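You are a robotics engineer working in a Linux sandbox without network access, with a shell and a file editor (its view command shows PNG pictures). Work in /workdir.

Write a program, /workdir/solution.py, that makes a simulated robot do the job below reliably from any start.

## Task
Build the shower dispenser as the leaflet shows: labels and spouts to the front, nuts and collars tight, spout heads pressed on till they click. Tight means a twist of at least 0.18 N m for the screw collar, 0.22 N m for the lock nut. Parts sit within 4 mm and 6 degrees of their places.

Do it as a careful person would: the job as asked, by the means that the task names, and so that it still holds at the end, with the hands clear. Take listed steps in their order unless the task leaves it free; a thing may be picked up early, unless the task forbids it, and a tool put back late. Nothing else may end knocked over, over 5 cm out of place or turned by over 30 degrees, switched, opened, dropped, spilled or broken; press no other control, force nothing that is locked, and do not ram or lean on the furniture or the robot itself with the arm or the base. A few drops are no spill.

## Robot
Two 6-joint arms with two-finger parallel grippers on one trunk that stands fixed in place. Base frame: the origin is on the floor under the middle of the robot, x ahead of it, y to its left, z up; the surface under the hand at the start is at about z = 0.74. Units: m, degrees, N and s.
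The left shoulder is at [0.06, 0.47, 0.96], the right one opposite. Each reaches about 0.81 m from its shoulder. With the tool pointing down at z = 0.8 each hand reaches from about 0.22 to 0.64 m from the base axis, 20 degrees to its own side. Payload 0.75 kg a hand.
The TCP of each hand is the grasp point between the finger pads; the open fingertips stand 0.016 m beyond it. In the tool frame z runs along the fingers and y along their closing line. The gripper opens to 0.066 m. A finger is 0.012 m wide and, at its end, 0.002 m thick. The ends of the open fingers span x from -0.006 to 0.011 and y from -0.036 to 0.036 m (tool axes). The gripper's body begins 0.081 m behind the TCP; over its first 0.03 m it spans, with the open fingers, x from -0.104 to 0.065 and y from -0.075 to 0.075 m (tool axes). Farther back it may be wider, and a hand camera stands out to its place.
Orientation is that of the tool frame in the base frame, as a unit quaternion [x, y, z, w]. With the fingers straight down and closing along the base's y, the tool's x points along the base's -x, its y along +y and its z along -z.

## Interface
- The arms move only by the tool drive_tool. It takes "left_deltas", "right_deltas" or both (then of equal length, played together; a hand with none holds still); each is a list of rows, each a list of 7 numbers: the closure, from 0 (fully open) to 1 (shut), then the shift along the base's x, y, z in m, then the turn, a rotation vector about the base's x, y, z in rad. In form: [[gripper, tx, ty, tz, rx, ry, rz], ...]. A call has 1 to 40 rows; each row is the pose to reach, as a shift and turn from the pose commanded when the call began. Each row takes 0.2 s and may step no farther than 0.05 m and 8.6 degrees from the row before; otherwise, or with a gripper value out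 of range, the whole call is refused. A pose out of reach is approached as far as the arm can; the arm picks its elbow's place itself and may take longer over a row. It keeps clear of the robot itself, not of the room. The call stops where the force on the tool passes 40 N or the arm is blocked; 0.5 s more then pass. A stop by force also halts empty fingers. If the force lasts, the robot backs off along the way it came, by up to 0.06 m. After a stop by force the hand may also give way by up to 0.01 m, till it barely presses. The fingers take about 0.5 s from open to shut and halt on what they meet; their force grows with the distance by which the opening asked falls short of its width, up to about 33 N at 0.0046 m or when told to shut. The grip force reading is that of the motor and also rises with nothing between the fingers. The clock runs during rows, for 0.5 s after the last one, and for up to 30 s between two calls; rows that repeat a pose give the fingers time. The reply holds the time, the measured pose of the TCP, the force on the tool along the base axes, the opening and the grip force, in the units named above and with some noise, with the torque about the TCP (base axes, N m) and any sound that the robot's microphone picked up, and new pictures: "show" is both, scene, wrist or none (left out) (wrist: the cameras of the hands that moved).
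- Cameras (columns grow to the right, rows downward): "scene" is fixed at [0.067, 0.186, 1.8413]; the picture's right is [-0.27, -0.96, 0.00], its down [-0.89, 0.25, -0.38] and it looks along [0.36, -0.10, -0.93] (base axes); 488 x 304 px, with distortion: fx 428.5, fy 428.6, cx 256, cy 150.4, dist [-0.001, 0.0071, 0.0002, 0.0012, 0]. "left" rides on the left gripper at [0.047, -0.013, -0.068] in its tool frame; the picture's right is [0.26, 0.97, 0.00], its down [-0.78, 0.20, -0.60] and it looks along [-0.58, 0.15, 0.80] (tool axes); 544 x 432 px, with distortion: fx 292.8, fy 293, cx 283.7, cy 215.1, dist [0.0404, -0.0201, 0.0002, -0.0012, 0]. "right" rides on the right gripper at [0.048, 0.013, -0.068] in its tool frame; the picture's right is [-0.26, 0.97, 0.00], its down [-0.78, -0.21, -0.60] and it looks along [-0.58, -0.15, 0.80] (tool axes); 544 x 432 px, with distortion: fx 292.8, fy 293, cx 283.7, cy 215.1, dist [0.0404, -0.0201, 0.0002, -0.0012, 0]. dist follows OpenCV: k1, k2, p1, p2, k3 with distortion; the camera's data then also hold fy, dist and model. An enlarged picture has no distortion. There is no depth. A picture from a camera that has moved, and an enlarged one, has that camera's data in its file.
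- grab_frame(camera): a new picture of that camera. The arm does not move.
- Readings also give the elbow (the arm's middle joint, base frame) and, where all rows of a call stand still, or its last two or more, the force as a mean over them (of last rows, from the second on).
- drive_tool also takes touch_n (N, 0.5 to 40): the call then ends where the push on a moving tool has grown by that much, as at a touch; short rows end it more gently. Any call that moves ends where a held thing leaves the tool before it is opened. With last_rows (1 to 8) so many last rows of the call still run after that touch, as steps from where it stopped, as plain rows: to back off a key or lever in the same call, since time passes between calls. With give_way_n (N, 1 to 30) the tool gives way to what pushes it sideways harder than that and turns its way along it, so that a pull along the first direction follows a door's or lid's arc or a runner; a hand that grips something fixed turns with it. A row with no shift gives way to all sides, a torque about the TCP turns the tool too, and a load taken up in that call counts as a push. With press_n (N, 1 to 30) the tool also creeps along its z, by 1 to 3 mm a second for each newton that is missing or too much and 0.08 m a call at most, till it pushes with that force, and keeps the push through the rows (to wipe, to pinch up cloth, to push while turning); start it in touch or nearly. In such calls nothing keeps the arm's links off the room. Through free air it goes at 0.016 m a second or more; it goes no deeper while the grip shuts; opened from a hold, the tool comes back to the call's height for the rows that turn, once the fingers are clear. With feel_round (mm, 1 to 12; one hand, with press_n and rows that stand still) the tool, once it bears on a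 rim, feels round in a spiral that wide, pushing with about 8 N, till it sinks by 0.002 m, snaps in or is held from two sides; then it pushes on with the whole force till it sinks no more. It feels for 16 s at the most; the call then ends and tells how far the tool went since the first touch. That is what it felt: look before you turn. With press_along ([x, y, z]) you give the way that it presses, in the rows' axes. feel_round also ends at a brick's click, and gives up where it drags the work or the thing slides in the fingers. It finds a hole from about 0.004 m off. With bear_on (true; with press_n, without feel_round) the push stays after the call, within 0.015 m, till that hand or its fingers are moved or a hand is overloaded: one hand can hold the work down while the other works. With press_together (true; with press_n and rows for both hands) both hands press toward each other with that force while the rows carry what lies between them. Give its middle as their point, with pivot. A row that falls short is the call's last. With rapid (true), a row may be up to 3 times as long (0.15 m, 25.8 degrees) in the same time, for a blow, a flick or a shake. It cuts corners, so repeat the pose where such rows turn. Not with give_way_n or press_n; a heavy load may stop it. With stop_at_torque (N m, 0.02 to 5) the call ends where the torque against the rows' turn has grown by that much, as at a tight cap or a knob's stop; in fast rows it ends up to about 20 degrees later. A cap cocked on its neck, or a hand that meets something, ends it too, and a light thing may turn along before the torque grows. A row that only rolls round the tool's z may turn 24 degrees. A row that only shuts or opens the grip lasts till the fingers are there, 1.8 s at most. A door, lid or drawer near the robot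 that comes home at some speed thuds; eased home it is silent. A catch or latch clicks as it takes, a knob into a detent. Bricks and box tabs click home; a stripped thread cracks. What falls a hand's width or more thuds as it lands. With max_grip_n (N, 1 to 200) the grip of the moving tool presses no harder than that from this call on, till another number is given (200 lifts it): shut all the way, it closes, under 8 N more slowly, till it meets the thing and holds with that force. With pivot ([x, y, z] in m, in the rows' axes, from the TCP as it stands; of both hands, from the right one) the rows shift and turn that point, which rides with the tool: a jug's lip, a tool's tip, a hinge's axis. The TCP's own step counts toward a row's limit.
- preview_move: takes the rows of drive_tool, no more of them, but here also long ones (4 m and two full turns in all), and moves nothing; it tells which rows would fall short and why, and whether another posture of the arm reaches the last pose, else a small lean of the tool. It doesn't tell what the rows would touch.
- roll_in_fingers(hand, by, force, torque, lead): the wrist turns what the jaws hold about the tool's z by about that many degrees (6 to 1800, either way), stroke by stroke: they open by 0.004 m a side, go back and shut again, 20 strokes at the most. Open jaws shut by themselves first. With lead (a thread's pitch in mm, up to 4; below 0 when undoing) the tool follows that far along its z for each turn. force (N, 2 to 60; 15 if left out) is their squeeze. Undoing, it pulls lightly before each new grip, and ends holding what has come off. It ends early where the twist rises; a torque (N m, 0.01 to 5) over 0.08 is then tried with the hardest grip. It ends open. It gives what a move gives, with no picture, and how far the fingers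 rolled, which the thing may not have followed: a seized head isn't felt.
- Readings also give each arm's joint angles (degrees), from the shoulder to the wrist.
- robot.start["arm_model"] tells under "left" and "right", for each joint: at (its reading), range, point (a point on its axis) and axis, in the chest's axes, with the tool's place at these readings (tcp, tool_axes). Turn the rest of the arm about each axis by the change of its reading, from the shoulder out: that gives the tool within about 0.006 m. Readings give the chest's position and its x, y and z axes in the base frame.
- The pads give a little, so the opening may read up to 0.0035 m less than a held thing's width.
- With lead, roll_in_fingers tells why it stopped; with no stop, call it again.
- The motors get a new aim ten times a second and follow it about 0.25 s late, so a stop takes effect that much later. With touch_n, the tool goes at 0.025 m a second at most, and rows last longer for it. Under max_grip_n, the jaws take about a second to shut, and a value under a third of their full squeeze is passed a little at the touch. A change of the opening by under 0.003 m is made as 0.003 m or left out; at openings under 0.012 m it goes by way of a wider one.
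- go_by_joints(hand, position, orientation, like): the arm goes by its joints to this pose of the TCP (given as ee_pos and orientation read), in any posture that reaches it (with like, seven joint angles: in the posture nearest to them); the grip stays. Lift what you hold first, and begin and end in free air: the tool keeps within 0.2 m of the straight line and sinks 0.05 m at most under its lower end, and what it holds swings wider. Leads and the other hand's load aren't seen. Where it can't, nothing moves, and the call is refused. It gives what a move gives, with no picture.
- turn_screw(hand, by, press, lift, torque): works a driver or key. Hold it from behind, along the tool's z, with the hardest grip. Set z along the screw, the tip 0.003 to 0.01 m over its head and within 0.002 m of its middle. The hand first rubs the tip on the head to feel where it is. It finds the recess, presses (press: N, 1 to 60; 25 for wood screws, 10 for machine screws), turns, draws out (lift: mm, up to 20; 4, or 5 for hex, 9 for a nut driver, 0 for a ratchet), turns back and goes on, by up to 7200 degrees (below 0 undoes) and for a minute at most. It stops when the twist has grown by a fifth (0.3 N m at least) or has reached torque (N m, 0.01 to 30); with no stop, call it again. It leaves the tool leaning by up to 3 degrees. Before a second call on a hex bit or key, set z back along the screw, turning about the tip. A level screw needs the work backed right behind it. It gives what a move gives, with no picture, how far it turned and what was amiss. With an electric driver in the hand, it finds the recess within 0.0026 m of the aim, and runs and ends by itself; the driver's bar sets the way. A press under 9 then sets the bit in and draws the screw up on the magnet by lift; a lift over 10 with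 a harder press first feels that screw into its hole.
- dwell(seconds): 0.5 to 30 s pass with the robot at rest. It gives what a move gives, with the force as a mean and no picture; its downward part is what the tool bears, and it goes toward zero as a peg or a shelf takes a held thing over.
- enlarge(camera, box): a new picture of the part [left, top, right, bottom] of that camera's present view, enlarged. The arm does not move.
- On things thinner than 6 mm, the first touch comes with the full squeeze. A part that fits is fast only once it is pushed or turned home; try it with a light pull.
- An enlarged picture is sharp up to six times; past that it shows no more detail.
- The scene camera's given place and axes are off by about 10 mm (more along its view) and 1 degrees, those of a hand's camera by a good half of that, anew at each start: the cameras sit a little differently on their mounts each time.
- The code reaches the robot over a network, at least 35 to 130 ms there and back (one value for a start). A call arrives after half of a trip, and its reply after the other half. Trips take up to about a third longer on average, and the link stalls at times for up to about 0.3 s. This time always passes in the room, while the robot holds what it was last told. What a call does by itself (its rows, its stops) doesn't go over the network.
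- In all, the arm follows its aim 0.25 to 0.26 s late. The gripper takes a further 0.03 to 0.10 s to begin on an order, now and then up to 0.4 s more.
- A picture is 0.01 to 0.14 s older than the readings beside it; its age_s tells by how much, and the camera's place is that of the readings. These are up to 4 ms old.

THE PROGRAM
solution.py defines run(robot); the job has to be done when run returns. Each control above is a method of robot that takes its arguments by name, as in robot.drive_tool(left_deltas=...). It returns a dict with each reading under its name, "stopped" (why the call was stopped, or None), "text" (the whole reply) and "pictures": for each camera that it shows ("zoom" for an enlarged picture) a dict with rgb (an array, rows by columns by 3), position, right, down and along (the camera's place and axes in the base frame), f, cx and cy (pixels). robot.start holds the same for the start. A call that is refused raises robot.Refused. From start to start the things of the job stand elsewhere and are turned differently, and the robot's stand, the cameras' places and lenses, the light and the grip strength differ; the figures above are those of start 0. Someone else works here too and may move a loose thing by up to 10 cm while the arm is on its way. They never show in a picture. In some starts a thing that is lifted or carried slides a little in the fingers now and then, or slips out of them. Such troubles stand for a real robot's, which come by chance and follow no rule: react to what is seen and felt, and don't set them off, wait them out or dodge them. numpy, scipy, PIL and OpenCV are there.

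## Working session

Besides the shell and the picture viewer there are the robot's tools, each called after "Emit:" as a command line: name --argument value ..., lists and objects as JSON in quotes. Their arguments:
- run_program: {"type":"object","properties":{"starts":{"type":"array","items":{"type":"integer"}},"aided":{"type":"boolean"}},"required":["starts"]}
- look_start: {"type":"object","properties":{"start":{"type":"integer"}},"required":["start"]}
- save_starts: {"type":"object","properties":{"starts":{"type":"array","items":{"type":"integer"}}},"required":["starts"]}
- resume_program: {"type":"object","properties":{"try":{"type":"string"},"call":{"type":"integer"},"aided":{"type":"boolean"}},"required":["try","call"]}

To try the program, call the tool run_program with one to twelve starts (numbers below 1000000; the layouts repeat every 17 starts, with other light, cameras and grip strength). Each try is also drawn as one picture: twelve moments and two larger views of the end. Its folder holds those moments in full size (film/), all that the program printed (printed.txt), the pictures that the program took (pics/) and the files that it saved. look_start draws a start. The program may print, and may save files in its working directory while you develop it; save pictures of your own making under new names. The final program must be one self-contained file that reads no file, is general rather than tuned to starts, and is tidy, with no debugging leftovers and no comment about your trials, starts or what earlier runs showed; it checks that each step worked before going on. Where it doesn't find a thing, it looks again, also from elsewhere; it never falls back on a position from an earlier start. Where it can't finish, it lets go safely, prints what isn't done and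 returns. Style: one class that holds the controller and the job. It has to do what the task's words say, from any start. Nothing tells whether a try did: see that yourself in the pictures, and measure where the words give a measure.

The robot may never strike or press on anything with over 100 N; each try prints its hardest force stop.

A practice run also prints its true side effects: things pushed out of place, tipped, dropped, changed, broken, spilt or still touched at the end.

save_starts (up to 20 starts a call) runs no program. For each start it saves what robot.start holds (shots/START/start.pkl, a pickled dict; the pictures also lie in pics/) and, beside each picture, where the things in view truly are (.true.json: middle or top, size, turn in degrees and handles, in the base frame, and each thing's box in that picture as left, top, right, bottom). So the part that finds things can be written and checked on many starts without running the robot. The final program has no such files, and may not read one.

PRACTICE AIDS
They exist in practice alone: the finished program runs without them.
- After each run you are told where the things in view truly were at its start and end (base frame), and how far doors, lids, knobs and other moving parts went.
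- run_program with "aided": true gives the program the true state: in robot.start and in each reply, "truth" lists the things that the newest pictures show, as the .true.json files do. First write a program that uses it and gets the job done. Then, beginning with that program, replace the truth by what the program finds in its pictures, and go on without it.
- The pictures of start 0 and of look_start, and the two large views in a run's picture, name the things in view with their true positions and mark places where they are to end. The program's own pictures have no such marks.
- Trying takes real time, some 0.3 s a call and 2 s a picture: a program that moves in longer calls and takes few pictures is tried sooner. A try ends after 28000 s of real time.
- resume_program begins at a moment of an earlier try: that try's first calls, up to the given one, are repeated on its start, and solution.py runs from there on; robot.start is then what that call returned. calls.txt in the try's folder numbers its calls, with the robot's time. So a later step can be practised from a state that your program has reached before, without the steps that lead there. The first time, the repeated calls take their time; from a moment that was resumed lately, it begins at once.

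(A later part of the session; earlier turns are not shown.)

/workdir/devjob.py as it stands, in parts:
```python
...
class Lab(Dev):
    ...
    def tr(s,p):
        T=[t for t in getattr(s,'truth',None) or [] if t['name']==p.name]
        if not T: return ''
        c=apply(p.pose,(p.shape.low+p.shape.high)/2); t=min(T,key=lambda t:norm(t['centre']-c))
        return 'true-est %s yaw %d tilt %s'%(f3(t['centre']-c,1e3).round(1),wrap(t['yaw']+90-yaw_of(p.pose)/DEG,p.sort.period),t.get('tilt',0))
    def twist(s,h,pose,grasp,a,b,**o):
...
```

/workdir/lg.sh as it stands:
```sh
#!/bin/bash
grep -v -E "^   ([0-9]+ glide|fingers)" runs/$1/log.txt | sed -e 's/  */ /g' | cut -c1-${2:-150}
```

Emit:
run_program --starts '[117,118,119,120,121,122,123,124,130,132]' --aided true

```text
start 117: the program ran to its end; ended at 2620 s after 1308 calls; force stops 0; side effects: none; picture: runs/043_start117/film.png
truly, at the start (base frame, m): shampoo flask middle [0.558, 0.26, 0.805], turned -148.0 degrees; shampoo sign middle [0.481, 0.266, 0.761], turned -79.0 degrees; pump insert middle [0.532, -0.218, 0.824], turned -85.0 degrees; conditioner flask middle [0.672, 0.347, 0.805], turned -173.0 degrees; conditioner sign middle [0.454, 0.403, 0.761], turned -79.0 degrees; pump insert middle [0.537, -0.278, 0.824], turned -85.0 degrees; body wash flask middle [0.574, 0.385, 0.805], turned 146.0 degrees; body wash sign middle [0.468, 0.334, 0.761], turned -79.0 degrees; pump insert middle [0.541, -0.338, 0.824], turned -85.0 degrees; locking yoke middle [0.274, 0.031, 0.754], turned -85.0 degrees; drip pan middle [0.381, 0.386, 0.749], turned -97.0 degrees; drip grid middle [0.28, 0.371, 0.754], turned -86.0 degrees; screw collar middle [0.432, -0.146, 0.749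], turned -136.0 degrees; spout head middle [0.297, -0.166, 0.751], turned -90.0 degrees; screw collar middle [0.436, -0.217, 0.749], turned -60.0 degrees; spout head middle [0.335, -0.288, 0.751], turned -70.0 degrees
truly, at the end (base frame, m): shampoo flask middle [0.488, 0.103, 0.811], turned -91.0 degrees; shampoo sign middle [0.447, 0.102, 0.779], turned -90.0 degrees; pump insert middle [0.488, -0.042, 0.835], turned -141.0 degrees; conditioner flask middle [0.489, 0.029, 0.811], turned -90.0 degrees; conditioner sign middle [0.447, 0.029, 0.779], turned -90.0 degrees; pump insert middle [0.488, 0.103, 0.835], turned -17.0 degrees; body wash flask middle [0.488, -0.042, 0.811], turned -92.0 degrees; body wash sign middle [0.446, -0.043, 0.779], turned -90.0 degrees; pump insert middle [0.489, 0.029, 0.835], turned -121.0 degrees; locking yoke middle [0.488, 0.03, 0.854], turned -90.0 degrees; drip pan middle [0.408, 0.03, 0.755], turned 90.0 degrees; drip grid middle [0.408, 0.031, 0.764], turned 90.0 degrees; screw collar middle [0.489, 0.029, 0.873], turned 151.0 degrees; spout head middle [0.472, -0.042, 0.91], turned -90.0 degrees; screw collar middle [0.488, 0.103, 0.873], turned 25.0 degrees; spout head middle [0.472, 0.029, 0.91], turned -90.0 degrees

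start 118: the program ran to its end; ended at 2221 s after 997 calls; force stops 0; side effects: none; picture: runs/043_start118/film.png
truly, at the start (base frame, m): shampoo flask middle [0.68, 0.305, 0.805], turned 100.0 degrees; shampoo sign middle [0.437, 0.227, 0.761], turned -100.0 degrees; pump insert middle [0.536, -0.291, 0.824], turned -55.0 degrees; conditioner flask middle [0.598, 0.164, 0.805], turned 96.0 degrees; conditioner sign middle [0.461, 0.365, 0.761], turned -100.0 degrees; pump insert middle [0.57, -0.34, 0.824], turned -55.0 degrees; body wash flask middle [0.529, 0.418, 0.805], turned -67.0 degrees; body wash sign middle [0.449, 0.296, 0.761], turned -100.0 degrees; pump insert middle [0.605, -0.39, 0.824], turned -55.0 degrees; locking yoke middle [0.296, -0.037, 0.754], turned -100.0 degrees; drip pan middle [0.36, 0.246, 0.749], turned -85.0 degrees; drip grid middle [0.288, 0.26, 0.754], turned -91.0 degrees; screw collar middle [0.461, -0.2, 0.749], turned -118.0 degrees; spout head middle [0.354, -0.238, 0.751], turned -67.0 degrees; screw collar middle [0.45, -0.289, 0.749], turned -88.0 degrees; spout head middle [0.339, -0.315, 0.751], turned 63.0 degrees
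truly, at the end (base frame, m): shampoo flask middle [0.488, 0.053, 0.811], turned -90.0 degrees; shampoo sign middle [0.447, 0.052, 0.779], turned -90.0 degrees; pump insert middle [0.488, -0.02, 0.835], turned 53.0 degrees; conditioner flask middle [0.488, -0.02, 0.811], turned -91.0 degrees; conditioner sign middle [0.446, -0.021, 0.779], turned 89.0 degrees; body wash flask middle [0.488, -0.092, 0.811], turned -91.0 degrees; body wash sign middle [0.445, -0.093, 0.779], turned 90.0 degrees; pump insert middle [0.489, 0.053, 0.835], turned -82.0 degrees; locking yoke middle [0.488, -0.019, 0.854], turned -90.0 degrees; drip pan middle [0.409, -0.021, 0.755], turned 90.0 degrees; drip grid middle [0.41, -0.023, 0.764], turned 90.0 degrees; screw collar middle [0.488, -0.092, 0.873], turned -19.0 degrees; spout head middle [0.471, -0.093, 0.91], turned -90.0 degrees; screw collar middle [0.488, -0.02, 0.873], turned 21.0 degrees; spout head middle [0.471, -0.02, 0.91], turned -90.0 degrees; screw collar middle [0.488, 0.053, 0.873], turned 82.0 degrees

start 119: the program ran to its end; ended at 2137 s after 971 calls; force stops 0; side effects: none; picture: runs/043_start119/film.png
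truly, at the start (base frame, m): shampoo flask middle [0.588, 0.272, 0.805], turned -104.0 degrees; shampoo sign middle [0.489, 0.234, 0.761], turned -92.0 degrees; pump insert middle [0.506, -0.152, 0.824], turned -86.0 degrees; conditioner flask middle [0.513, 0.137, 0.805], turned -35.0 degrees; conditioner sign middle [0.495, 0.374, 0.761], turned -92.0 degrees; pump insert middle [0.51, -0.212, 0.824], turned -86.0 degrees; body wash flask middle [0.433, 0.513, 0.805], turned -67.0 degrees; body wash sign middle [0.492, 0.304, 0.761], turned -92.0 degrees; pump insert middle [0.514, -0.271, 0.824], turned -86.0 degrees; locking yoke middle [0.251, 0.011, 0.754], turned -93.0 degrees; drip pan middle [0.34, 0.317, 0.749], turned -92.0 degrees; drip grid middle [0.226, 0.327, 0.754], turned -77.0 degrees; screw collar middle [0.391, -0.139, 0.749], turned -87.0 degrees; spout head middle [0.311, -0.209, 0.751], turned -127.0 degrees; screw collar middle [0.4, -0.295, 0.749], turned -59.0 degrees; spout head middle [0.278, -0.281, 0.751], turned -98.0 degrees
truly, at the end (base frame, m): shampoo flask middle [0.438, 0.102, 0.811], turned -92.0 degrees; shampoo sign middle [0.397, 0.103, 0.779], turned -90.0 degrees; pump insert middle [0.439, 0.03, 0.835], turned 12.0 degrees; conditioner flask middle [0.438, 0.03, 0.811], turned -90.0 degrees; conditioner sign middle [0.396, 0.03, 0.779], turned -90.0 degrees; pump insert middle [0.438, -0.041, 0.835], turned 40.0 degrees; body wash flask middle [0.438, -0.042, 0.811], turned -91.0 degrees; body wash sign middle [0.396, -0.041, 0.779], turned -89.0 degrees; locking yoke middle [0.438, 0.029, 0.854], turned -90.0 degrees; drip pan middle [0.358, 0.03, 0.755], turned 90.0 degrees; drip grid middle [0.358, 0.029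, 0.764], turned 90.0 degrees; screw collar middle [0.438, 0.03, 0.873], turned -110.0 degrees; spout head middle [0.421, 0.101, 0.91], turned -90.0 degrees; screw collar middle [0.438, 0.102, 0.873], turned 22.0 degrees; spout head middle [0.423, 0.03, 0.91], turned -90.0 degrees; screw collar middle [0.438, -0.042, 0.873], turned -43.0 degrees

start 120: the program ran to its end; ended at 2271 s after 1111 calls; force stops 0; side effects: none; picture: runs/043_start120/film.png
truly, at the start (base frame, m): shampoo flask middle [0.362, 0.068, 0.805], turned 87.0 degrees; shampoo sign middle [0.443, 0.12, 0.761], turned -90.0 degrees; pump insert middle [0.561, -0.366, 0.824], turned -85.0 degrees; conditioner flask middle [0.548, 0.096, 0.805], turned -109.0 degrees; conditioner sign middle [0.443, 0.26, 0.761], turned -90.0 degrees; pump insert middle [0.567, -0.426, 0.824], turned -85.0 degrees; body wash flask middle [0.564, -0.112, 0.805], turned 71.0 degrees; body wash sign middle [0.443, 0.19, 0.761], turned -90.0 degrees; pump insert middle [0.572, -0.486, 0.824], turned -85.0 degrees; locking yoke middle [0.292, -0.118, 0.754], turned -88.0 degrees; drip pan middle [0.353, 0.324, 0.749], turned -99.0 degrees; drip grid middle [0.269, 0.229, 0.754], turned -98.0 degrees; screw collar middle [0.581, -0.264, 0.749], turned -66.0 degrees; spout head middle [0.333, -0.342, 0.751], turned -108.0 degrees; screw collar middle [0.437, -0.363, 0.749], turned 94.0 degrees; spout head middle [0.326, -0.427, 0.751], turned 61.0 degrees
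truly, at the end (base frame, m): shampoo flask middle [0.488, -0.048, 0.811], turned -92.0 degrees; shampoo sign middle [0.446, -0.047, 0.779], turned -90.0 degrees; conditioner flask middle [0.488, -0.12, 0.811], turned -91.0 degrees; conditioner sign middle [0.445, -0.12, 0.779], turned -90.0 degrees; body wash flask middle [0.488, -0.192, 0.811], turned -91.0 degrees; body wash sign middle [0.445, -0.192, 0.779], turned -90.0 degrees; locking yoke middle [0.487, -0.12, 0.854], turned 90.0 degrees; drip pan middle [0.408, -0.121, 0.755], turned 90.0 degrees; drip grid middle [0.408, -0.12, 0.764], turned -90.0 degrees; screw collar middle [0.488, -0.192, 0.873], turned 78.0 degrees; spout head middle [0.472, -0.12, 0.91], turned -90.0 degrees; screw collar middle [0.488, -0.048, 0.873], turned 94.0 degrees; spout head middle [0.472, -0.048, 0.91], turned -90.0 degrees; screw collar middle [0.488, -0.12, 0.873], turned 104.0 degrees; spout head middle [0.472, -0.192, 0.91], turned -90.0 degrees; lock nut middle [0.488, 0.012, 0.864], turned -173.0 degrees

start 121: the program ran to its end; ended at 2239 s after 1055 calls; force stops 0; side effects: none; picture: runs/043_start121/film.png
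truly, at the start (base frame, m): shampoo flask middle [0.511, 0.132, 0.805], turned 69.0 degrees; shampoo sign middle [0.368, 0.259, 0.761], turned -86.0 degrees; pump insert middle [0.484, -0.16, 0.824], turned -96.0 degrees; conditioner flask middle [0.49, 0.211, 0.805], turned 0.0 degrees; conditioner sign middle [0.359, 0.399, 0.761], turned -86.0 degrees; pump insert middle [0.478, -0.22, 0.824], turned -96.0 degrees; body wash flask middle [0.509, 0.508, 0.805], turned 140.0 degrees; body wash sign middle [0.363, 0.329, 0.761], turned -86.0 degrees; pump insert middle [0.472, -0.279, 0.824], turned -96.0 degrees; locking yoke middle [0.261, 0.012, 0.754], turned -85.0 degrees; drip pan middle [0.271, 0.281, 0.749], turned -93.0 degrees; drip grid middle [0.207, 0.352, 0.754], turned -91.0 degrees; screw collar middle [0.379, -0.209, 0.749], turned -97.0 degrees; spout head middle [0.365, -0.158, 0.751], turned -90.0 degrees; screw collar middle [0.389, -0.278, 0.749], turned -6.0 degrees; spout head middle [0.289, -0.188, 0.751], turned -92.0 degrees
truly, at the end (base frame, m): shampoo flask middle [0.439, 0.101, 0.811], turned -91.0 degrees; shampoo sign middle [0.397, 0.101, 0.779], turned -90.0 degrees; conditioner flask middle [0.439, 0.031, 0.811], turned -90.0 degrees; conditioner sign middle [0.396, 0.03, 0.779], turned 90.0 degrees; pump insert middle [0.438, 0.101, 0.835], turned -117.0 degrees; body wash flask middle [0.438, -0.042, 0.811], turned -92.0 degrees; body wash sign middle [0.396, -0.042, 0.779], turned 90.0 degrees; pump insert middle [0.438, 0.03, 0.835], turned -152.0 degrees; locking yoke middle [0.437, 0.031, 0.854], turned 90.0 degrees; drip pan middle [0.358, 0.029, 0.755], turned 90.0 degrees; drip grid middle [0.36, 0.028, 0.764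], turned 90.0 degrees; screw collar middle [0.438, -0.042, 0.873], turned -40.0 degrees; spout head middle [0.422, -0.042, 0.91], turned -90.0 degrees; screw collar middle [0.439, 0.101, 0.873], turned -62.0 degrees; spout head middle [0.422, 0.03, 0.911], turned -90.0 degrees; screw collar middle [0.439, 0.031, 0.873], turned 75.0 degrees

start 122: the program ran to its end; ended at 798 s after 476 calls; force stops 7, the hardest at 56 N; side effects: dp wash sign on the floor; picture: runs/043_start122/film.png
truly, at the start (base frame, m): shampoo flask middle [0.548, 0.217, 0.805], turned -81.0 degrees; shampoo sign middle [0.483, 0.18, 0.761], turned -86.0 degrees; pump insert middle [0.606, -0.324, 0.824], turned -86.0 degrees; conditioner flask middle [0.661, -0.129, 0.805], turned -84.0 degrees; conditioner sign middle [0.473, 0.319, 0.761], turned -86.0 degrees; pump insert middle [0.61, -0.384, 0.824], turned -86.0 degrees; body wash flask middle [0.637, 0.058, 0.805], turned 18.0 degrees; body wash sign middle [0.478, 0.249, 0.761], turned -86.0 degrees; pump insert middle [0.615, -0.444, 0.824], turned -86.0 degrees; locking yoke middle [0.331, -0.107, 0.754], turned -93.0 degrees; drip pan middle [0.407, 0.247, 0.749], turned -90.0 degrees; drip grid middle [0.334, 0.237, 0.754], turned -86.0 degrees; screw collar middle [0.597, -0.19, 0.749], turned -100.0 degrees; spout head middle [0.423, -0.308, 0.751], turned -94.0 degrees; screw collar middle [0.528, -0.319, 0.749], turned 123.0 degrees; spout head middle [0.473, -0.388, 0.751], turned -175.0 degrees
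truly, at the end (base frame, m): shampoo flask middle [0.548, 0.217, 0.805], turned -81.0 degrees; shampoo sign middle [0.48, 0.179, 0.761], turned -87.0 degrees; pump insert middle [0.606, -0.324, 0.824], turned -86.0 degrees; conditioner flask middle [0.661, -0.129, 0.805], turned -84.0 degrees; conditioner sign middle [0.472, 0.319, 0.761], turned -87.0 degrees; pump insert middle [0.61, -0.384, 0.824], turned -86.0 degrees; body wash flask middle [0.637, 0.058, 0.805], turned 18.0 degrees; pump insert middle [0.615, -0.444, 0.824], turned -86.0 degrees; locking yoke middle [0.331, -0.107, 0.754], turned -93.0 degrees; drip pan middle [0.459, -0.071, 0.755], turned 90.0 degrees; drip grid middle [0.457, -0.071, 0.764], turned 90.0 degrees; screw collar middle [0.597, -0.19, 0.749], turned -100.0 degrees; spout head middle [0.426, -0.305, 0.751], turned -96.0 degrees; screw collar middle [0.528, -0.319, 0.749], turned 123.0 degrees; spout head middle [0.479, -0.388, 0.751], turned -162.0 degrees; screw collar middle [0.525, -0.402, 0.749], turned -85.0 degrees

start 123: the program ran to its end; ended at 2271 s after 1113 calls; force stops 0; side effects: none; picture: runs/043_start123/film.png
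truly, at the start (base frame, m): shampoo flask middle [0.513, 0.26, 0.805], turned -91.0 degrees; shampoo sign middle [0.371, 0.35, 0.761], turned -92.0 degrees; pump insert middle [0.535, -0.146, 0.824], turned -90.0 degrees; conditioner flask middle [0.623, 0.495, 0.805], turned 82.0 degrees; conditioner sign middle [0.377, 0.49, 0.761], turned -92.0 degrees; pump insert middle [0.535, -0.206, 0.824], turned -90.0 degrees; body wash flask middle [0.477, 0.505, 0.805], turned 119.0 degrees; body wash sign middle [0.374, 0.42, 0.761], turned -92.0 degrees; pump insert middle [0.535, -0.266, 0.824], turned -90.0 degrees; locking yoke middle [0.236, 0.156, 0.754], turned -98.0 degrees; drip pan middle [0.313, 0.44, 0.749], turned -90.0 degrees; drip grid middle [0.245, 0.427, 0.754], turned -82.0 degrees; screw collar middle [0.455, -0.094, 0.749], turned -88.0 degrees; spout head middle [0.394, -0.039, 0.751], turned -92.0 degrees; screw collar middle [0.456, -0.187, 0.749], turned 6.0 degrees; spout head middle [0.222, -0.113, 0.751], turned -84.0 degrees
truly, at the end (base frame, m): shampoo flask middle [0.438, 0.202, 0.811], turned -91.0 degrees; shampoo sign middle [0.396, 0.201, 0.779], turned -90.0 degrees; pump insert middle [0.439, 0.057, 0.835], turned -104.0 degrees; conditioner flask middle [0.439, 0.131, 0.811], turned -90.0 degrees; conditioner sign middle [0.396, 0.131, 0.779], turned -90.0 degrees; body wash flask middle [0.439, 0.058, 0.811], turned -90.0 degrees; body wash sign middle [0.397, 0.059, 0.779], turned -90.0 degrees; locking yoke middle [0.439, 0.129, 0.854], turned -90.0 degrees; drip pan middle [0.358, 0.129, 0.755], turned 90.0 degrees; drip grid middle [0.359, 0.128, 0.764], turned -91.0 degrees; screw collar middle [0.439, 0.131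, 0.873], turned 106.0 degrees; spout head middle [0.422, 0.202, 0.91], turned -90.0 degrees; screw collar middle [0.439, 0.058, 0.873], turned 120.0 degrees; spout head middle [0.421, 0.131, 0.909], turned -92.0 degrees; screw collar middle [0.438, 0.202, 0.873], turned -103.0 degrees; spout head middle [0.423, 0.057, 0.91], turned -90.0 degrees

start 124: the program ran to its end; ended at 2816 s after 1504 calls; force stops 0; side effects: none; picture: runs/043_start124/film.png
truly, at the start (base frame, m): shampoo flask middle [0.735, 0.363, 0.805], turned -177.0 degrees; shampoo sign middle [0.45, 0.185, 0.761], turned -82.0 degrees; pump insert middle [0.642, -0.287, 0.824], turned -109.0 degrees; conditioner flask middle [0.668, 0.256, 0.805], turned -14.0 degrees; conditioner sign middle [0.429, 0.324, 0.761], turned -82.0 degrees; pump insert middle [0.623, -0.343, 0.824], turned -109.0 degrees; body wash flask middle [0.558, 0.185, 0.805], turned 39.0 degrees; body wash sign middle [0.439, 0.255, 0.761], turned -82.0 degrees; pump insert middle [0.603, -0.4, 0.824], turned -109.0 degrees; locking yoke middle [0.32, 0.003, 0.754], turned -94.0 degrees; drip pan middle [0.329, 0.292, 0.749], turned -95.0 degrees; drip grid middle [0.243, 0.226, 0.754], turned -89.0 degrees; screw collar middle [0.483, -0.215, 0.749], turned -91.0 degrees; spout head middle [0.41, -0.196, 0.751], turned 110.0 degrees; screw collar middle [0.502, -0.278, 0.749], turned -101.0 degrees; spout head middle [0.396, -0.265, 0.751], turned 134.0 degrees
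truly, at the end (base frame, m): shampoo flask middle [0.489, 0.052, 0.811], turned -90.0 degrees; shampoo sign middle [0.446, 0.051, 0.779], turned -90.0 degrees; pump insert middle [0.489, 0.052, 0.835], turned -59.0 degrees; conditioner flask middle [0.489, -0.02, 0.811], turned -90.0 degrees; conditioner sign middle [0.447, -0.02, 0.779], turned 90.0 degrees; body wash flask middle [0.489, -0.091, 0.811], turned -90.0 degrees; body wash sign middle [0.447, -0.093, 0.779], turned -90.0 degrees; pump insert middle [0.488, -0.02, 0.835], turned -132.0 degrees; locking yoke middle [0.488, -0.021, 0.854], turned -90.0 degrees; drip pan middle [0.408, -0.02, 0.755], turned 90.0 degrees; drip grid middle [0.41, -0.02, 0.764], turned 90.0 degrees; screw collar middle [0.489, -0.091, 0.873], turned -126.0 degrees; spout head middle [0.472, -0.092, 0.91], turned -90.0 degrees; screw collar middle [0.489, -0.02, 0.873], turned -92.0 degrees; spout head middle [0.472, -0.02, 0.91], turned -90.0 degrees; screw collar middle [0.489, 0.052, 0.873], turned 54.0 degrees

start 130: the program ran to its end; ended at 2738 s after 1427 calls; force stops 0; side effects: none; picture: runs/043_start130/film.png
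truly, at the start (base frame, m): shampoo flask middle [0.513, 0.1, 0.805], turned 31.0 degrees; shampoo sign middle [0.36, 0.236, 0.761], turned -88.0 degrees; pump insert middle [0.514, -0.218, 0.824], turned -97.0 degrees; conditioner flask middle [0.493, 0.263, 0.805], turned -42.0 degrees; conditioner sign middle [0.354, 0.376, 0.761], turned -88.0 degrees; pump insert middle [0.507, -0.278, 0.824], turned -97.0 degrees; body wash flask middle [0.647, 0.41, 0.805], turned 123.0 degrees; body wash sign middle [0.357, 0.306, 0.761], turned -88.0 degrees; pump insert middle [0.499, -0.337, 0.824], turned -97.0 degrees; locking yoke middle [0.25, 0.079, 0.754], turned -82.0 degrees; drip pan middle [0.263, 0.421, 0.749], turned 99.0 degrees; drip grid middle [0.468, 0.448, 0.754], turned -90.0 degrees; screw collar middle [0.399, -0.175, 0.749], turned -103.0 degrees; spout head middle [0.325, -0.162, 0.751], turned -95.0 degrees; screw collar middle [0.423, -0.232, 0.749], turned -83.0 degrees; spout head middle [0.317, -0.264, 0.751], turned 52.0 degrees
truly, at the end (base frame, m): shampoo flask middle [0.438, 0.101, 0.811], turned -90.0 degrees; shampoo sign middle [0.396, 0.101, 0.779], turned -90.0 degrees; pump insert middle [0.439, -0.042, 0.835], turned -149.0 degrees; conditioner flask middle [0.438, 0.029, 0.811], turned -90.0 degrees; conditioner sign middle [0.396, 0.029, 0.779], turned 90.0 degrees; pump insert middle [0.438, 0.029, 0.835], turned -166.0 degrees; body wash flask middle [0.438, -0.042, 0.811], turned -90.0 degrees; body wash sign middle [0.395, -0.042, 0.779], turned 90.0 degrees; pump insert middle [0.438, 0.101, 0.835], turned -73.0 degrees; locking yoke middle [0.439, 0.029, 0.854], turned -90.0 degrees; drip pan middle [0.359,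 0.03, 0.755], turned -90.0 degrees; drip grid middle [0.36, 0.03, 0.764], turned 90.0 degrees; screw collar middle [0.438, 0.029, 0.873], turned -3.0 degrees; spout head middle [0.422, 0.029, 0.91], turned -90.0 degrees; screw collar middle [0.438, -0.042, 0.873], turned 79.0 degrees; spout head middle [0.422, 0.101, 0.91], turned -90.0 degrees

start 132: the program ran to its end; ended at 814 s after 405 calls; force stops 0; side effects: none; picture: runs/043_start132/film.png
truly, at the start (base frame, m): shampoo flask middle [0.514, 0.184, 0.805], turned 14.0 degrees; shampoo sign middle [0.379, 0.261, 0.761], turned -88.0 degrees; pump insert middle [0.475, -0.204, 0.824], turned -69.0 degrees; conditioner flask middle [0.243, 0.523, 0.805], turned 30.0 degrees; conditioner sign middle [0.375, 0.401, 0.761], turned -88.0 degrees; pump insert middle [0.496, -0.26, 0.824], turned -69.0 degrees; body wash flask middle [0.481, 0.339, 0.805], turned -132.0 degrees; body wash sign middle [0.377, 0.331, 0.761], turned -88.0 degrees; pump insert middle [0.517, -0.316, 0.824], turned -69.0 degrees; locking yoke middle [0.221, -0.02, 0.754], turned -85.0 degrees; drip pan middle [0.316, 0.354, 0.749], turned -88.0 degrees; drip grid middle [0.234, 0.291, 0.754], turned -96.0 degrees; screw collar middle [0.387, -0.207, 0.749], turned -104.0 degrees; spout head middle [0.304, -0.185, 0.751], turned -126.0 degrees; screw collar middle [0.38, -0.283, 0.749], turned -75.0 degrees; spout head middle [0.29, -0.279, 0.751], turned -67.0 degrees
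truly, at the end (base frame, m): shampoo flask middle [0.438, 0.102, 0.811], turned -90.0 degrees; shampoo sign middle [0.397, 0.102, 0.779], turned -90.0 degrees; conditioner flask middle [0.437, 0.031, 0.811], turned -90.0 degrees; conditioner sign middle [0.397, 0.029, 0.779], turned 90.0 degrees; pump insert middle [0.517, -0.316, 0.824], turned -69.0 degrees; locking yoke middle [0.22, -0.019, 0.754], turned -85.0 degrees; drip pan middle [0.358, 0.03, 0.755], turned 90.0 degrees; drip grid middle [0.358, 0.031, 0.764], turned 90.0 degrees; screw collar middle [0.387, -0.207, 0.749], turned -104.0 degrees; spout head middle [0.304, -0.185, 0.751], turned -126.0 degrees; screw collar middle [0.38, -0.283, 0.749], turned -75.0 degrees; spout head middle [0.29, -0.279, 0.751], turned -67.0 degrees; screw collar middle [0.43, -0.394, 0.749], turned -96.0 degrees; spout head middle [0.35, -0.387, 0.751], turned -25.0 degrees; lock nut middle [0.229, -0.21, 0.749], turned -96.0 degrees; lock nut middle [0.208, -0.281, 0.749], turned -62.0 degrees
```

```bash
cd /workdir; cat > ov.sh <<'E'
#!/bin/bash
for d in runs/$1_*; do echo "== $d"; grep -E "Starting over|STOPPED|Error|Looking|thud|DONE|crack|pop|taps ([5-9]|[1-9][0-9])" $d/log.txt | sed -e 's/  */ /g' | cut -c1-130 | uniq -c | sed -e 's/^ *1 //' | head -${2:-14}; done
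E
chmod +x ov.sh; ./ov.sh 043 20
```

```text
== runs/043_start117
Starting over: the screw collar is not where it was.
      2 Starting over: out of the right arm's reach.
Starting over: no clear way for the right arm.
 INSERTED spout head taps 25
DONE 1308 3204
== runs/043_start118
 STOPPED stopped in row 4 (left hand): the held thing left the tool; the commanded pose is now the measured one
Starting over: the left arm was stopped on its way.
DONE 997 2575
== runs/043_start119
Starting over: the lock nut is not where it was.
DONE 971 2630
== runs/043_start120
DONE 1111 2769
== runs/043_start121
 INSERTED conditioner sign taps 6
      2 Starting over: out of the right arm's reach.
DONE 1055 2719
== runs/043_start122
 INSERTED body wash sign taps 5
Starting over: the body wash sign does not go into its place.
 STOPPED stopped in row 22 (right hand): the force on the tool passed its limit at 48 N (the readings are from after the stop); th
 STOPPED stopped in row 5 (right hand): the force on the tool passed its limit at 40 N (the readings are from after the stop); the
 STOPPED stopped in row 17 (right hand): the force on the tool passed its limit at 56 N (the readings are from after the stop); th
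 STOPPED stopped in row 13 (right hand): the force on the tool passed its limit at 42 N (the readings are from after the stop); th
 STOPPED stopped in row 13 (right hand): the force on the tool passed its limit at 52 N (the readings are from after the stop); th
 STOPPED stopped in row 21 (right hand): the force on the tool passed its limit at 40 N (the readings are from after the stop); th
 STOPPED stopped in row 4 (right hand): the force on the tool passed its limit at 41 N (the readings are from after the stop); the
 HEARD thud, thud
 raise RuntimeError("the %s does not go into its place" % load.part.name)
RuntimeError: the body wash sign does not go into its place
 try: j.build(); j.clear_hands(); print('DONE',j.robot.n,round(time.time()-j.t0))
 raise RuntimeError("the %s was not found" % part.name)
RuntimeError: the body wash sign was not found
== runs/043_start123
 INSERTED screw collar taps 26
DONE 1113 2969
== runs/043_start124
 INSERTED body wash sign taps 11
      2 Starting over: the shampoo flask does not go into its place.
DONE 1504 3455
== runs/043_start130
Starting over: out of the left arm's reach.
 STOPPED stopped in row 4 (left hand): the held thing left the tool; the commanded pose is now the measured one
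Starting over: the left arm was stopped on its way.
      3 Starting over: no clear way for the right arm.
DONE 1427 3229
== runs/043_start132
 INSERTED body wash sign taps 6
 STOPPED stopped in row 3 (left hand): the held thing left the tool; the commanded pose is now the measured one
Starting over: the locking yoke slipped out.
     13 Looking again: no grasp is found.
 try: j.build(); j.clear_hands(); print('DONE',j.robot.n,round(time.time()-j.t0))
 raise RuntimeError("the tries at this step are used up")
RuntimeError: the tries at this step are used up
```

```bash
cd /workdir && ./lg.sh 043_start122 130 | sed -n '/MARK c02/,$p' | sed -e 's/body wash sign //' -e 's/true-est/TE/' | awk 'NR<36 || NR>84' | head -90
```

```text
== MARK c02 157 real 545 cpu 72 sim 295
CARRY l g5 lean-20 az90>90 c12.0 span to [-42. 72. 22.]
 fit#13 rest share 0.45 n96 [ 0.29 -4.01 -0.17 -0. -0. 0.8 ] TE [ 0.9 0.6 -0.1] yaw 0 tilt 0
 fit#14 rest share 0.48 n98 [-0.33 1.26 -0.07 -0.01 -0.02 -1.13] TE [ 1.4 -0.7 -0. ] yaw 0 tilt 0
 fit#15 held share 0.56 [ 0.53 -0.11 0.03 -0.09 -1.05 0.11] tilt 1.1 TE [ 0.1 -1.4 -0.2] yaw 0 tilt 0
 fit#16 held share 0.49 [ 0.18 0.31 0.15 0.08 -0.45 0.07] tilt 0.5 TE [-1.5 -1.7 -0.1] yaw 0 tilt 1
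 TAP 1 stuck 15.0 at [ 2.17 -1.47 -0.56 -0.43 -0.14] TE [-1.1 -1.2 0. ] yaw 0 tilt 2
 fit#17 held share 0.60 [-1.56 0.26 0.17 0.02 0.91 -0.09] tilt 0.8 TE [-0.3 0.4 -0.6] yaw 0 tilt 1
 TAP 2 stuck 14.2 at [ 0.43 -0.79 -0.35 -0.17 0.04] TE [-1.4 0.2 -0.2] yaw 0 tilt 0
 fit#18 held share 0.56 [-2.27 0.06 -0. -0.03 0.95 0.03] tilt 0.8 TE [-0.8 2.5 -0.4] yaw 0 tilt 1
 TAP 3 stuck 13.1 at [ 0.71 -4.07 -0.41 -0.44 -0.04] TE [-0.6 2.5 -0.1] yaw 0 tilt 3
 fit#19 held share 0.50 [ 5.67 0.14 -0.7 -0.01 -3.19 -0.11] tilt 3.7 TE [-0.1 -3.2 0.2] yaw 0 tilt 4
 TAP 4 stuck 13.1 at [ 3.6 -2.55 -0.94 -0.56 0.31] TE [-0.5 -3.2 0.9] yaw 0 tilt 0
 fit#20 held share 0.62 [ 0.11 0.05 -0.17 -0.01 -0. -0.06] tilt 0.2 TE [-0.1 -3.5 0.5] yaw 0 tilt 1
 TAP 5 stuck -0.2 at [-0.89 -0.34 0.1 0.04 -0.3 ] TE [-0.2 -3.1 1.2] yaw 0 tilt 1
 INSERTED taps 5
 fit#21 rest share 0.64 n88 [-0.53 1.37 -0.68 -0.01 0.01 -0.34] TE [ 0.1 -5.7 0.7] yaw 0 tilt 0
 RESULT [-1.17 1.26 -0.68 0. 0. -0.34] TE [ 0.1 -5.7 0.7] yaw 0 tilt 0
== MARK c03 195 real 598 cpu 77 sim 344
CARRY r g41 lean-35 az180>180 c4.0 span to [-42. -72. 22.]
 fit#22 rest share 0.85 n89 [ 1.58 -1.77 0.34 0.01 -0. 0.24] TE [-1.5 -3.9 0.3] yaw 0 tilt 0
 fit#23 rest share 0.78 n89 [-0.35 -0.09 0.17 0.01 -0.01 -0.09] TE [-1.1 -3.8 0.2] yaw 0 tilt 0
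 fit#24 held share 0.84 [ 0.6 -0.05 3.97 -0.01 2.55 0.12] tilt 2.6 TE [-2.1 -3.9 -4. ] yaw 0 tilt 0
 fit#25 held share 0.89 [-0.28 -0. 1.27 -0. 2.45 0.06] tilt 2.5 TE [-3. -3.8 -4.3] yaw 0 tilt 2
 TAP 1 stuck 4.3 at [ 2.64 1.38 0.18 -0.75 0.23] TE [-3. -3.8 -4.3] yaw 0 tilt 4
 fit#26 held share 0.82 [ 0.06 -0. -0.11 -0. 0.01 -0.03] tilt 0.2 TE [-3.2 -3.9 -4. ] yaw 0 tilt 4
 TAP 2 stuck 4.0 at [ 1.86 -0.17 0.32 -0.31 -0.2 ] TE [-3.3 -4.2 -4. ] yaw 0 tilt 4
 fit#27 held share 0.82 [ 0.71 -0. 5.43 0. 0.31 -0.04] tilt 0.2 TE [-1.9 -3.7 -9.5] yaw 0 tilt 2
 TAP 3 stuck 9.4 at [ 1.74 0.07 0.3 -0.31 0.11] TE [-2.2 -3.4 -9.4] yaw 0 tilt 2
 fit#28 held share 0.96 [ 0.06 -0. 1.34 0. 0.05 -0.04] tilt 0.2 TE [ -1.8 -3.6 -11.1] yaw 0 tilt 2
 TAP 4 stuck 10.7 at [ 1.35 1.43 -0.11 -0.39 0.01] TE [ -1.8 -3.9 -10.6] yaw 0 tilt 2
 fit#29 held share 0.97 [-0. 0. 0.03 0. 0. -0.03] tilt 0.3 TE [ -1.8 -4. -10.4] yaw 0 tilt 3
 TAP 5 stuck 10.6 at [ 0.91 1.3 0.09 -0.89 -0.31] TE [ -2.2 -3.7 -10.6] yaw 0 tilt 1
 fit#30 held share 0.98 [ 0.02 -0. 0.01 0. 0. -0.01] tilt 0.1 TE [ -1.6 -3.6 -10.7] yaw 0 tilt 2
 TAP 6 stuck 10.6 at [ 1.45 1.1 -0.03 -0.64 -0.42] TE [ -1.8 -3.6 -10.6] yaw 0 tilt 1
 TAP 1 stuck 17.4 at [ 5.24 146.86 0.77 -0.83 0.13] TE [ -5.2 -4.7 -10. ] yaw -3 tilt 9
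 fit#56 held share 0.39 [ 1.33 0.28 0.8 3.53 -13.68 4.32] tilt 66.7 TE [ -1.8 -4.4 -13.7] yaw -27 tilt 10
 STOPPED stopped in row 22 (right hand): the force on the tool passed its limit at 48 N (the readings are from after the stop); th
 STOPPED stopped in row 5 (right hand): the force on the tool passed its limit at 40 N (the readings are from after the stop); the
 STOPPED stopped in row 17 (right hand): the force on the tool passed its limit at 56 N (the readings are from after the stop); th
 STOPPED stopped in row 13 (right hand): the force on the tool passed its limit at 42 N (the readings are from after the stop); th
 STOPPED stopped in row 13 (right hand): the force on the tool passed its limit at 52 N (the readings are from after the stop); th
 STOPPED stopped in row 21 (right hand): the force on the tool passed its limit at 40 N (the readings are from after the stop); th
 STOPPED stopped in row 4 (right hand): the force on the tool passed its limit at 41 N (the readings are from after the stop); the
 HEARD thud, thud
 cand ['0.00/0.20', '0.00/0.21', '0.00/0.23', '0.00/0.23', '0.00/0.24', '0.00/0.22'] [ 260.67 -429.89 740.29] 0 0
 cand ['0.00/0.29', '0.00/0.29', '0.00/0.27', '0.00/0.24', '0.00/0.24', '0.00/0.27'] [ 261.09 -413.29 740.04] 0 0
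 cand ['0.00/0.24', '0.00/0.25', '0.00/0.23', '0.00/0.23', '0.00/0.24', '0.00/0.26'] [ 261.01 -407.19 740.39] 1 0
 cand ['0.00/0.25', '0.00/0.24', '0.00/0.26', '0.00/0.21', '0.00/0.23', '0.00/0.24'] [ 261.18 -413.29 740.21] 0 0
 cand ['0.00/0.25', '0.00/0.24', '0.00/0.26', '0.00/0.21', '0.00/0.23', '0.00/0.24'] [ 261.18 -413.29 740.21] 0 0
 cand ['0.00/0.25', '0.00/0.23', '0.00/0.24', '0.00/0.15', '0.00/0.19', '0.00/0.21'] [ 261.24 -401.47 739.87] 1 0
 cand ['0.00/0.25', '0.00/0.23', '0.00/0.24', '0.00/0.15', '0.00/0.19', '0.00/0.21'] [ 261.24 -401.47 739.87] 1 0
 cand ['0.00/0.24', '0.00/0.22', '0.00/0.24', '0.00/0.23', '0.00/0.34', '0.00/0.25'] [ 261.68 -504.54 740.28] 0 0
 cand ['0.00/0.24', '0.00/0.22', '0.00/0.24', '0.00/0.23', '0.00/0.34', '0.00/0.25'] [ 261.68 -504.54 740.28] 0 0
 cand ['0.00/0.26', '0.00/0.23', '0.00/0.24', '0.00/0.23', '0.00/0.24', '0.00/0.24'] [ 355.21 -167.18 739.43] -3 0
 cand ['0.00/0.26', '0.00/0.23', '0.00/0.24', '0.00/0.23', '0.00/0.24', '0.00/0.24'] [ 355.21 -167.18 739.43] -3 0
 cand ['0.00/0.27', '0.00/0.23', '0.00/0.24', '0.00/0.25', '0.00/0.21', '0.00/0.23'] [ 355.13 -168.31 739.46] -3 0
 cand ['0.00/0.27', '0.00/0.23', '0.00/0.24', '0.00/0.25', '0.00/0.21', '0.00/0.23'] [ 355.13 -168.31 739.46] -3 0
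 cand ['0.00/0.28', '0.00/0.24', '0.00/0.23', '0.00/0.28', '0.00/0.21', '0.00/0.23'] [ 356.42 -163.31 739.64] -1 0
 cand ['0.00/0.28', '0.00/0.24', '0.00/0.23', '0.00/0.28', '0.00/0.21', '0.00/0.23'] [ 356.42 -163.31 739.64] -1 0
 cand ['0.00/0.35', '0.00/0.24', '0.00/0.22', '0.00/0.26', '0.00/0.23', '0.00/0.25'] [ 355.76 -163.29 739.81] -3 0
 cand ['0.00/0.35', '0.00/0.24', '0.00/0.22', '0.00/0.26', '0.00/0.23', '0.00/0.25'] [ 355.76 -163.29 739.81] -3 0
 cand ['0.00/0.35', '0.00/0.24', '0.00/0.22', '0.00/0.26', '0.00/0.23', '0.00/0.25'] [ 355.76 -163.29 739.81] -3 0
Traceback (most recent call last):
 File "SRC", line 1884, in try_leg
 self.carry(leg)
 ~~~~~~~~~~^^^^^
 File "<string>", line 73, in carry
 File "SRC", line 1642, in carry
 entered = self.insert(hand, shifted(pose, place.rise * UP), place.depth - place.rise)
 File "<string>", line 83, in insert
 File "SRC", line 1598, in insert
 raise RuntimeError("the %s does not go into its place" % load.part.name)
RuntimeError: the does not go into its place

During handling of the above exception, another exception occurred:

Traceback (most recent call last):
 File "solution.py", line 5, in run
 try: j.build(); j.clear_hands(); print('DONE',j.robot.n,round(time.time()-j.t0))
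 ~~~~~~~^^
 File "SRC", line 1949, in build
 self.do_step(step)
 ~~~~~~~~~~~~^^^^^^
 File "SRC", line 1902, in do_step
 self.try_leg(leg, step)
 ~~~~~~~~~~~~^^^^^^^^^^^
 File "SRC", line 1892, in try_leg
 self.find_again(part, [origin, leg.place])
 ~~~~~~~~~~~~~~~^^^^^^^^^^^^^^^^^^^^^^^^^^^
```

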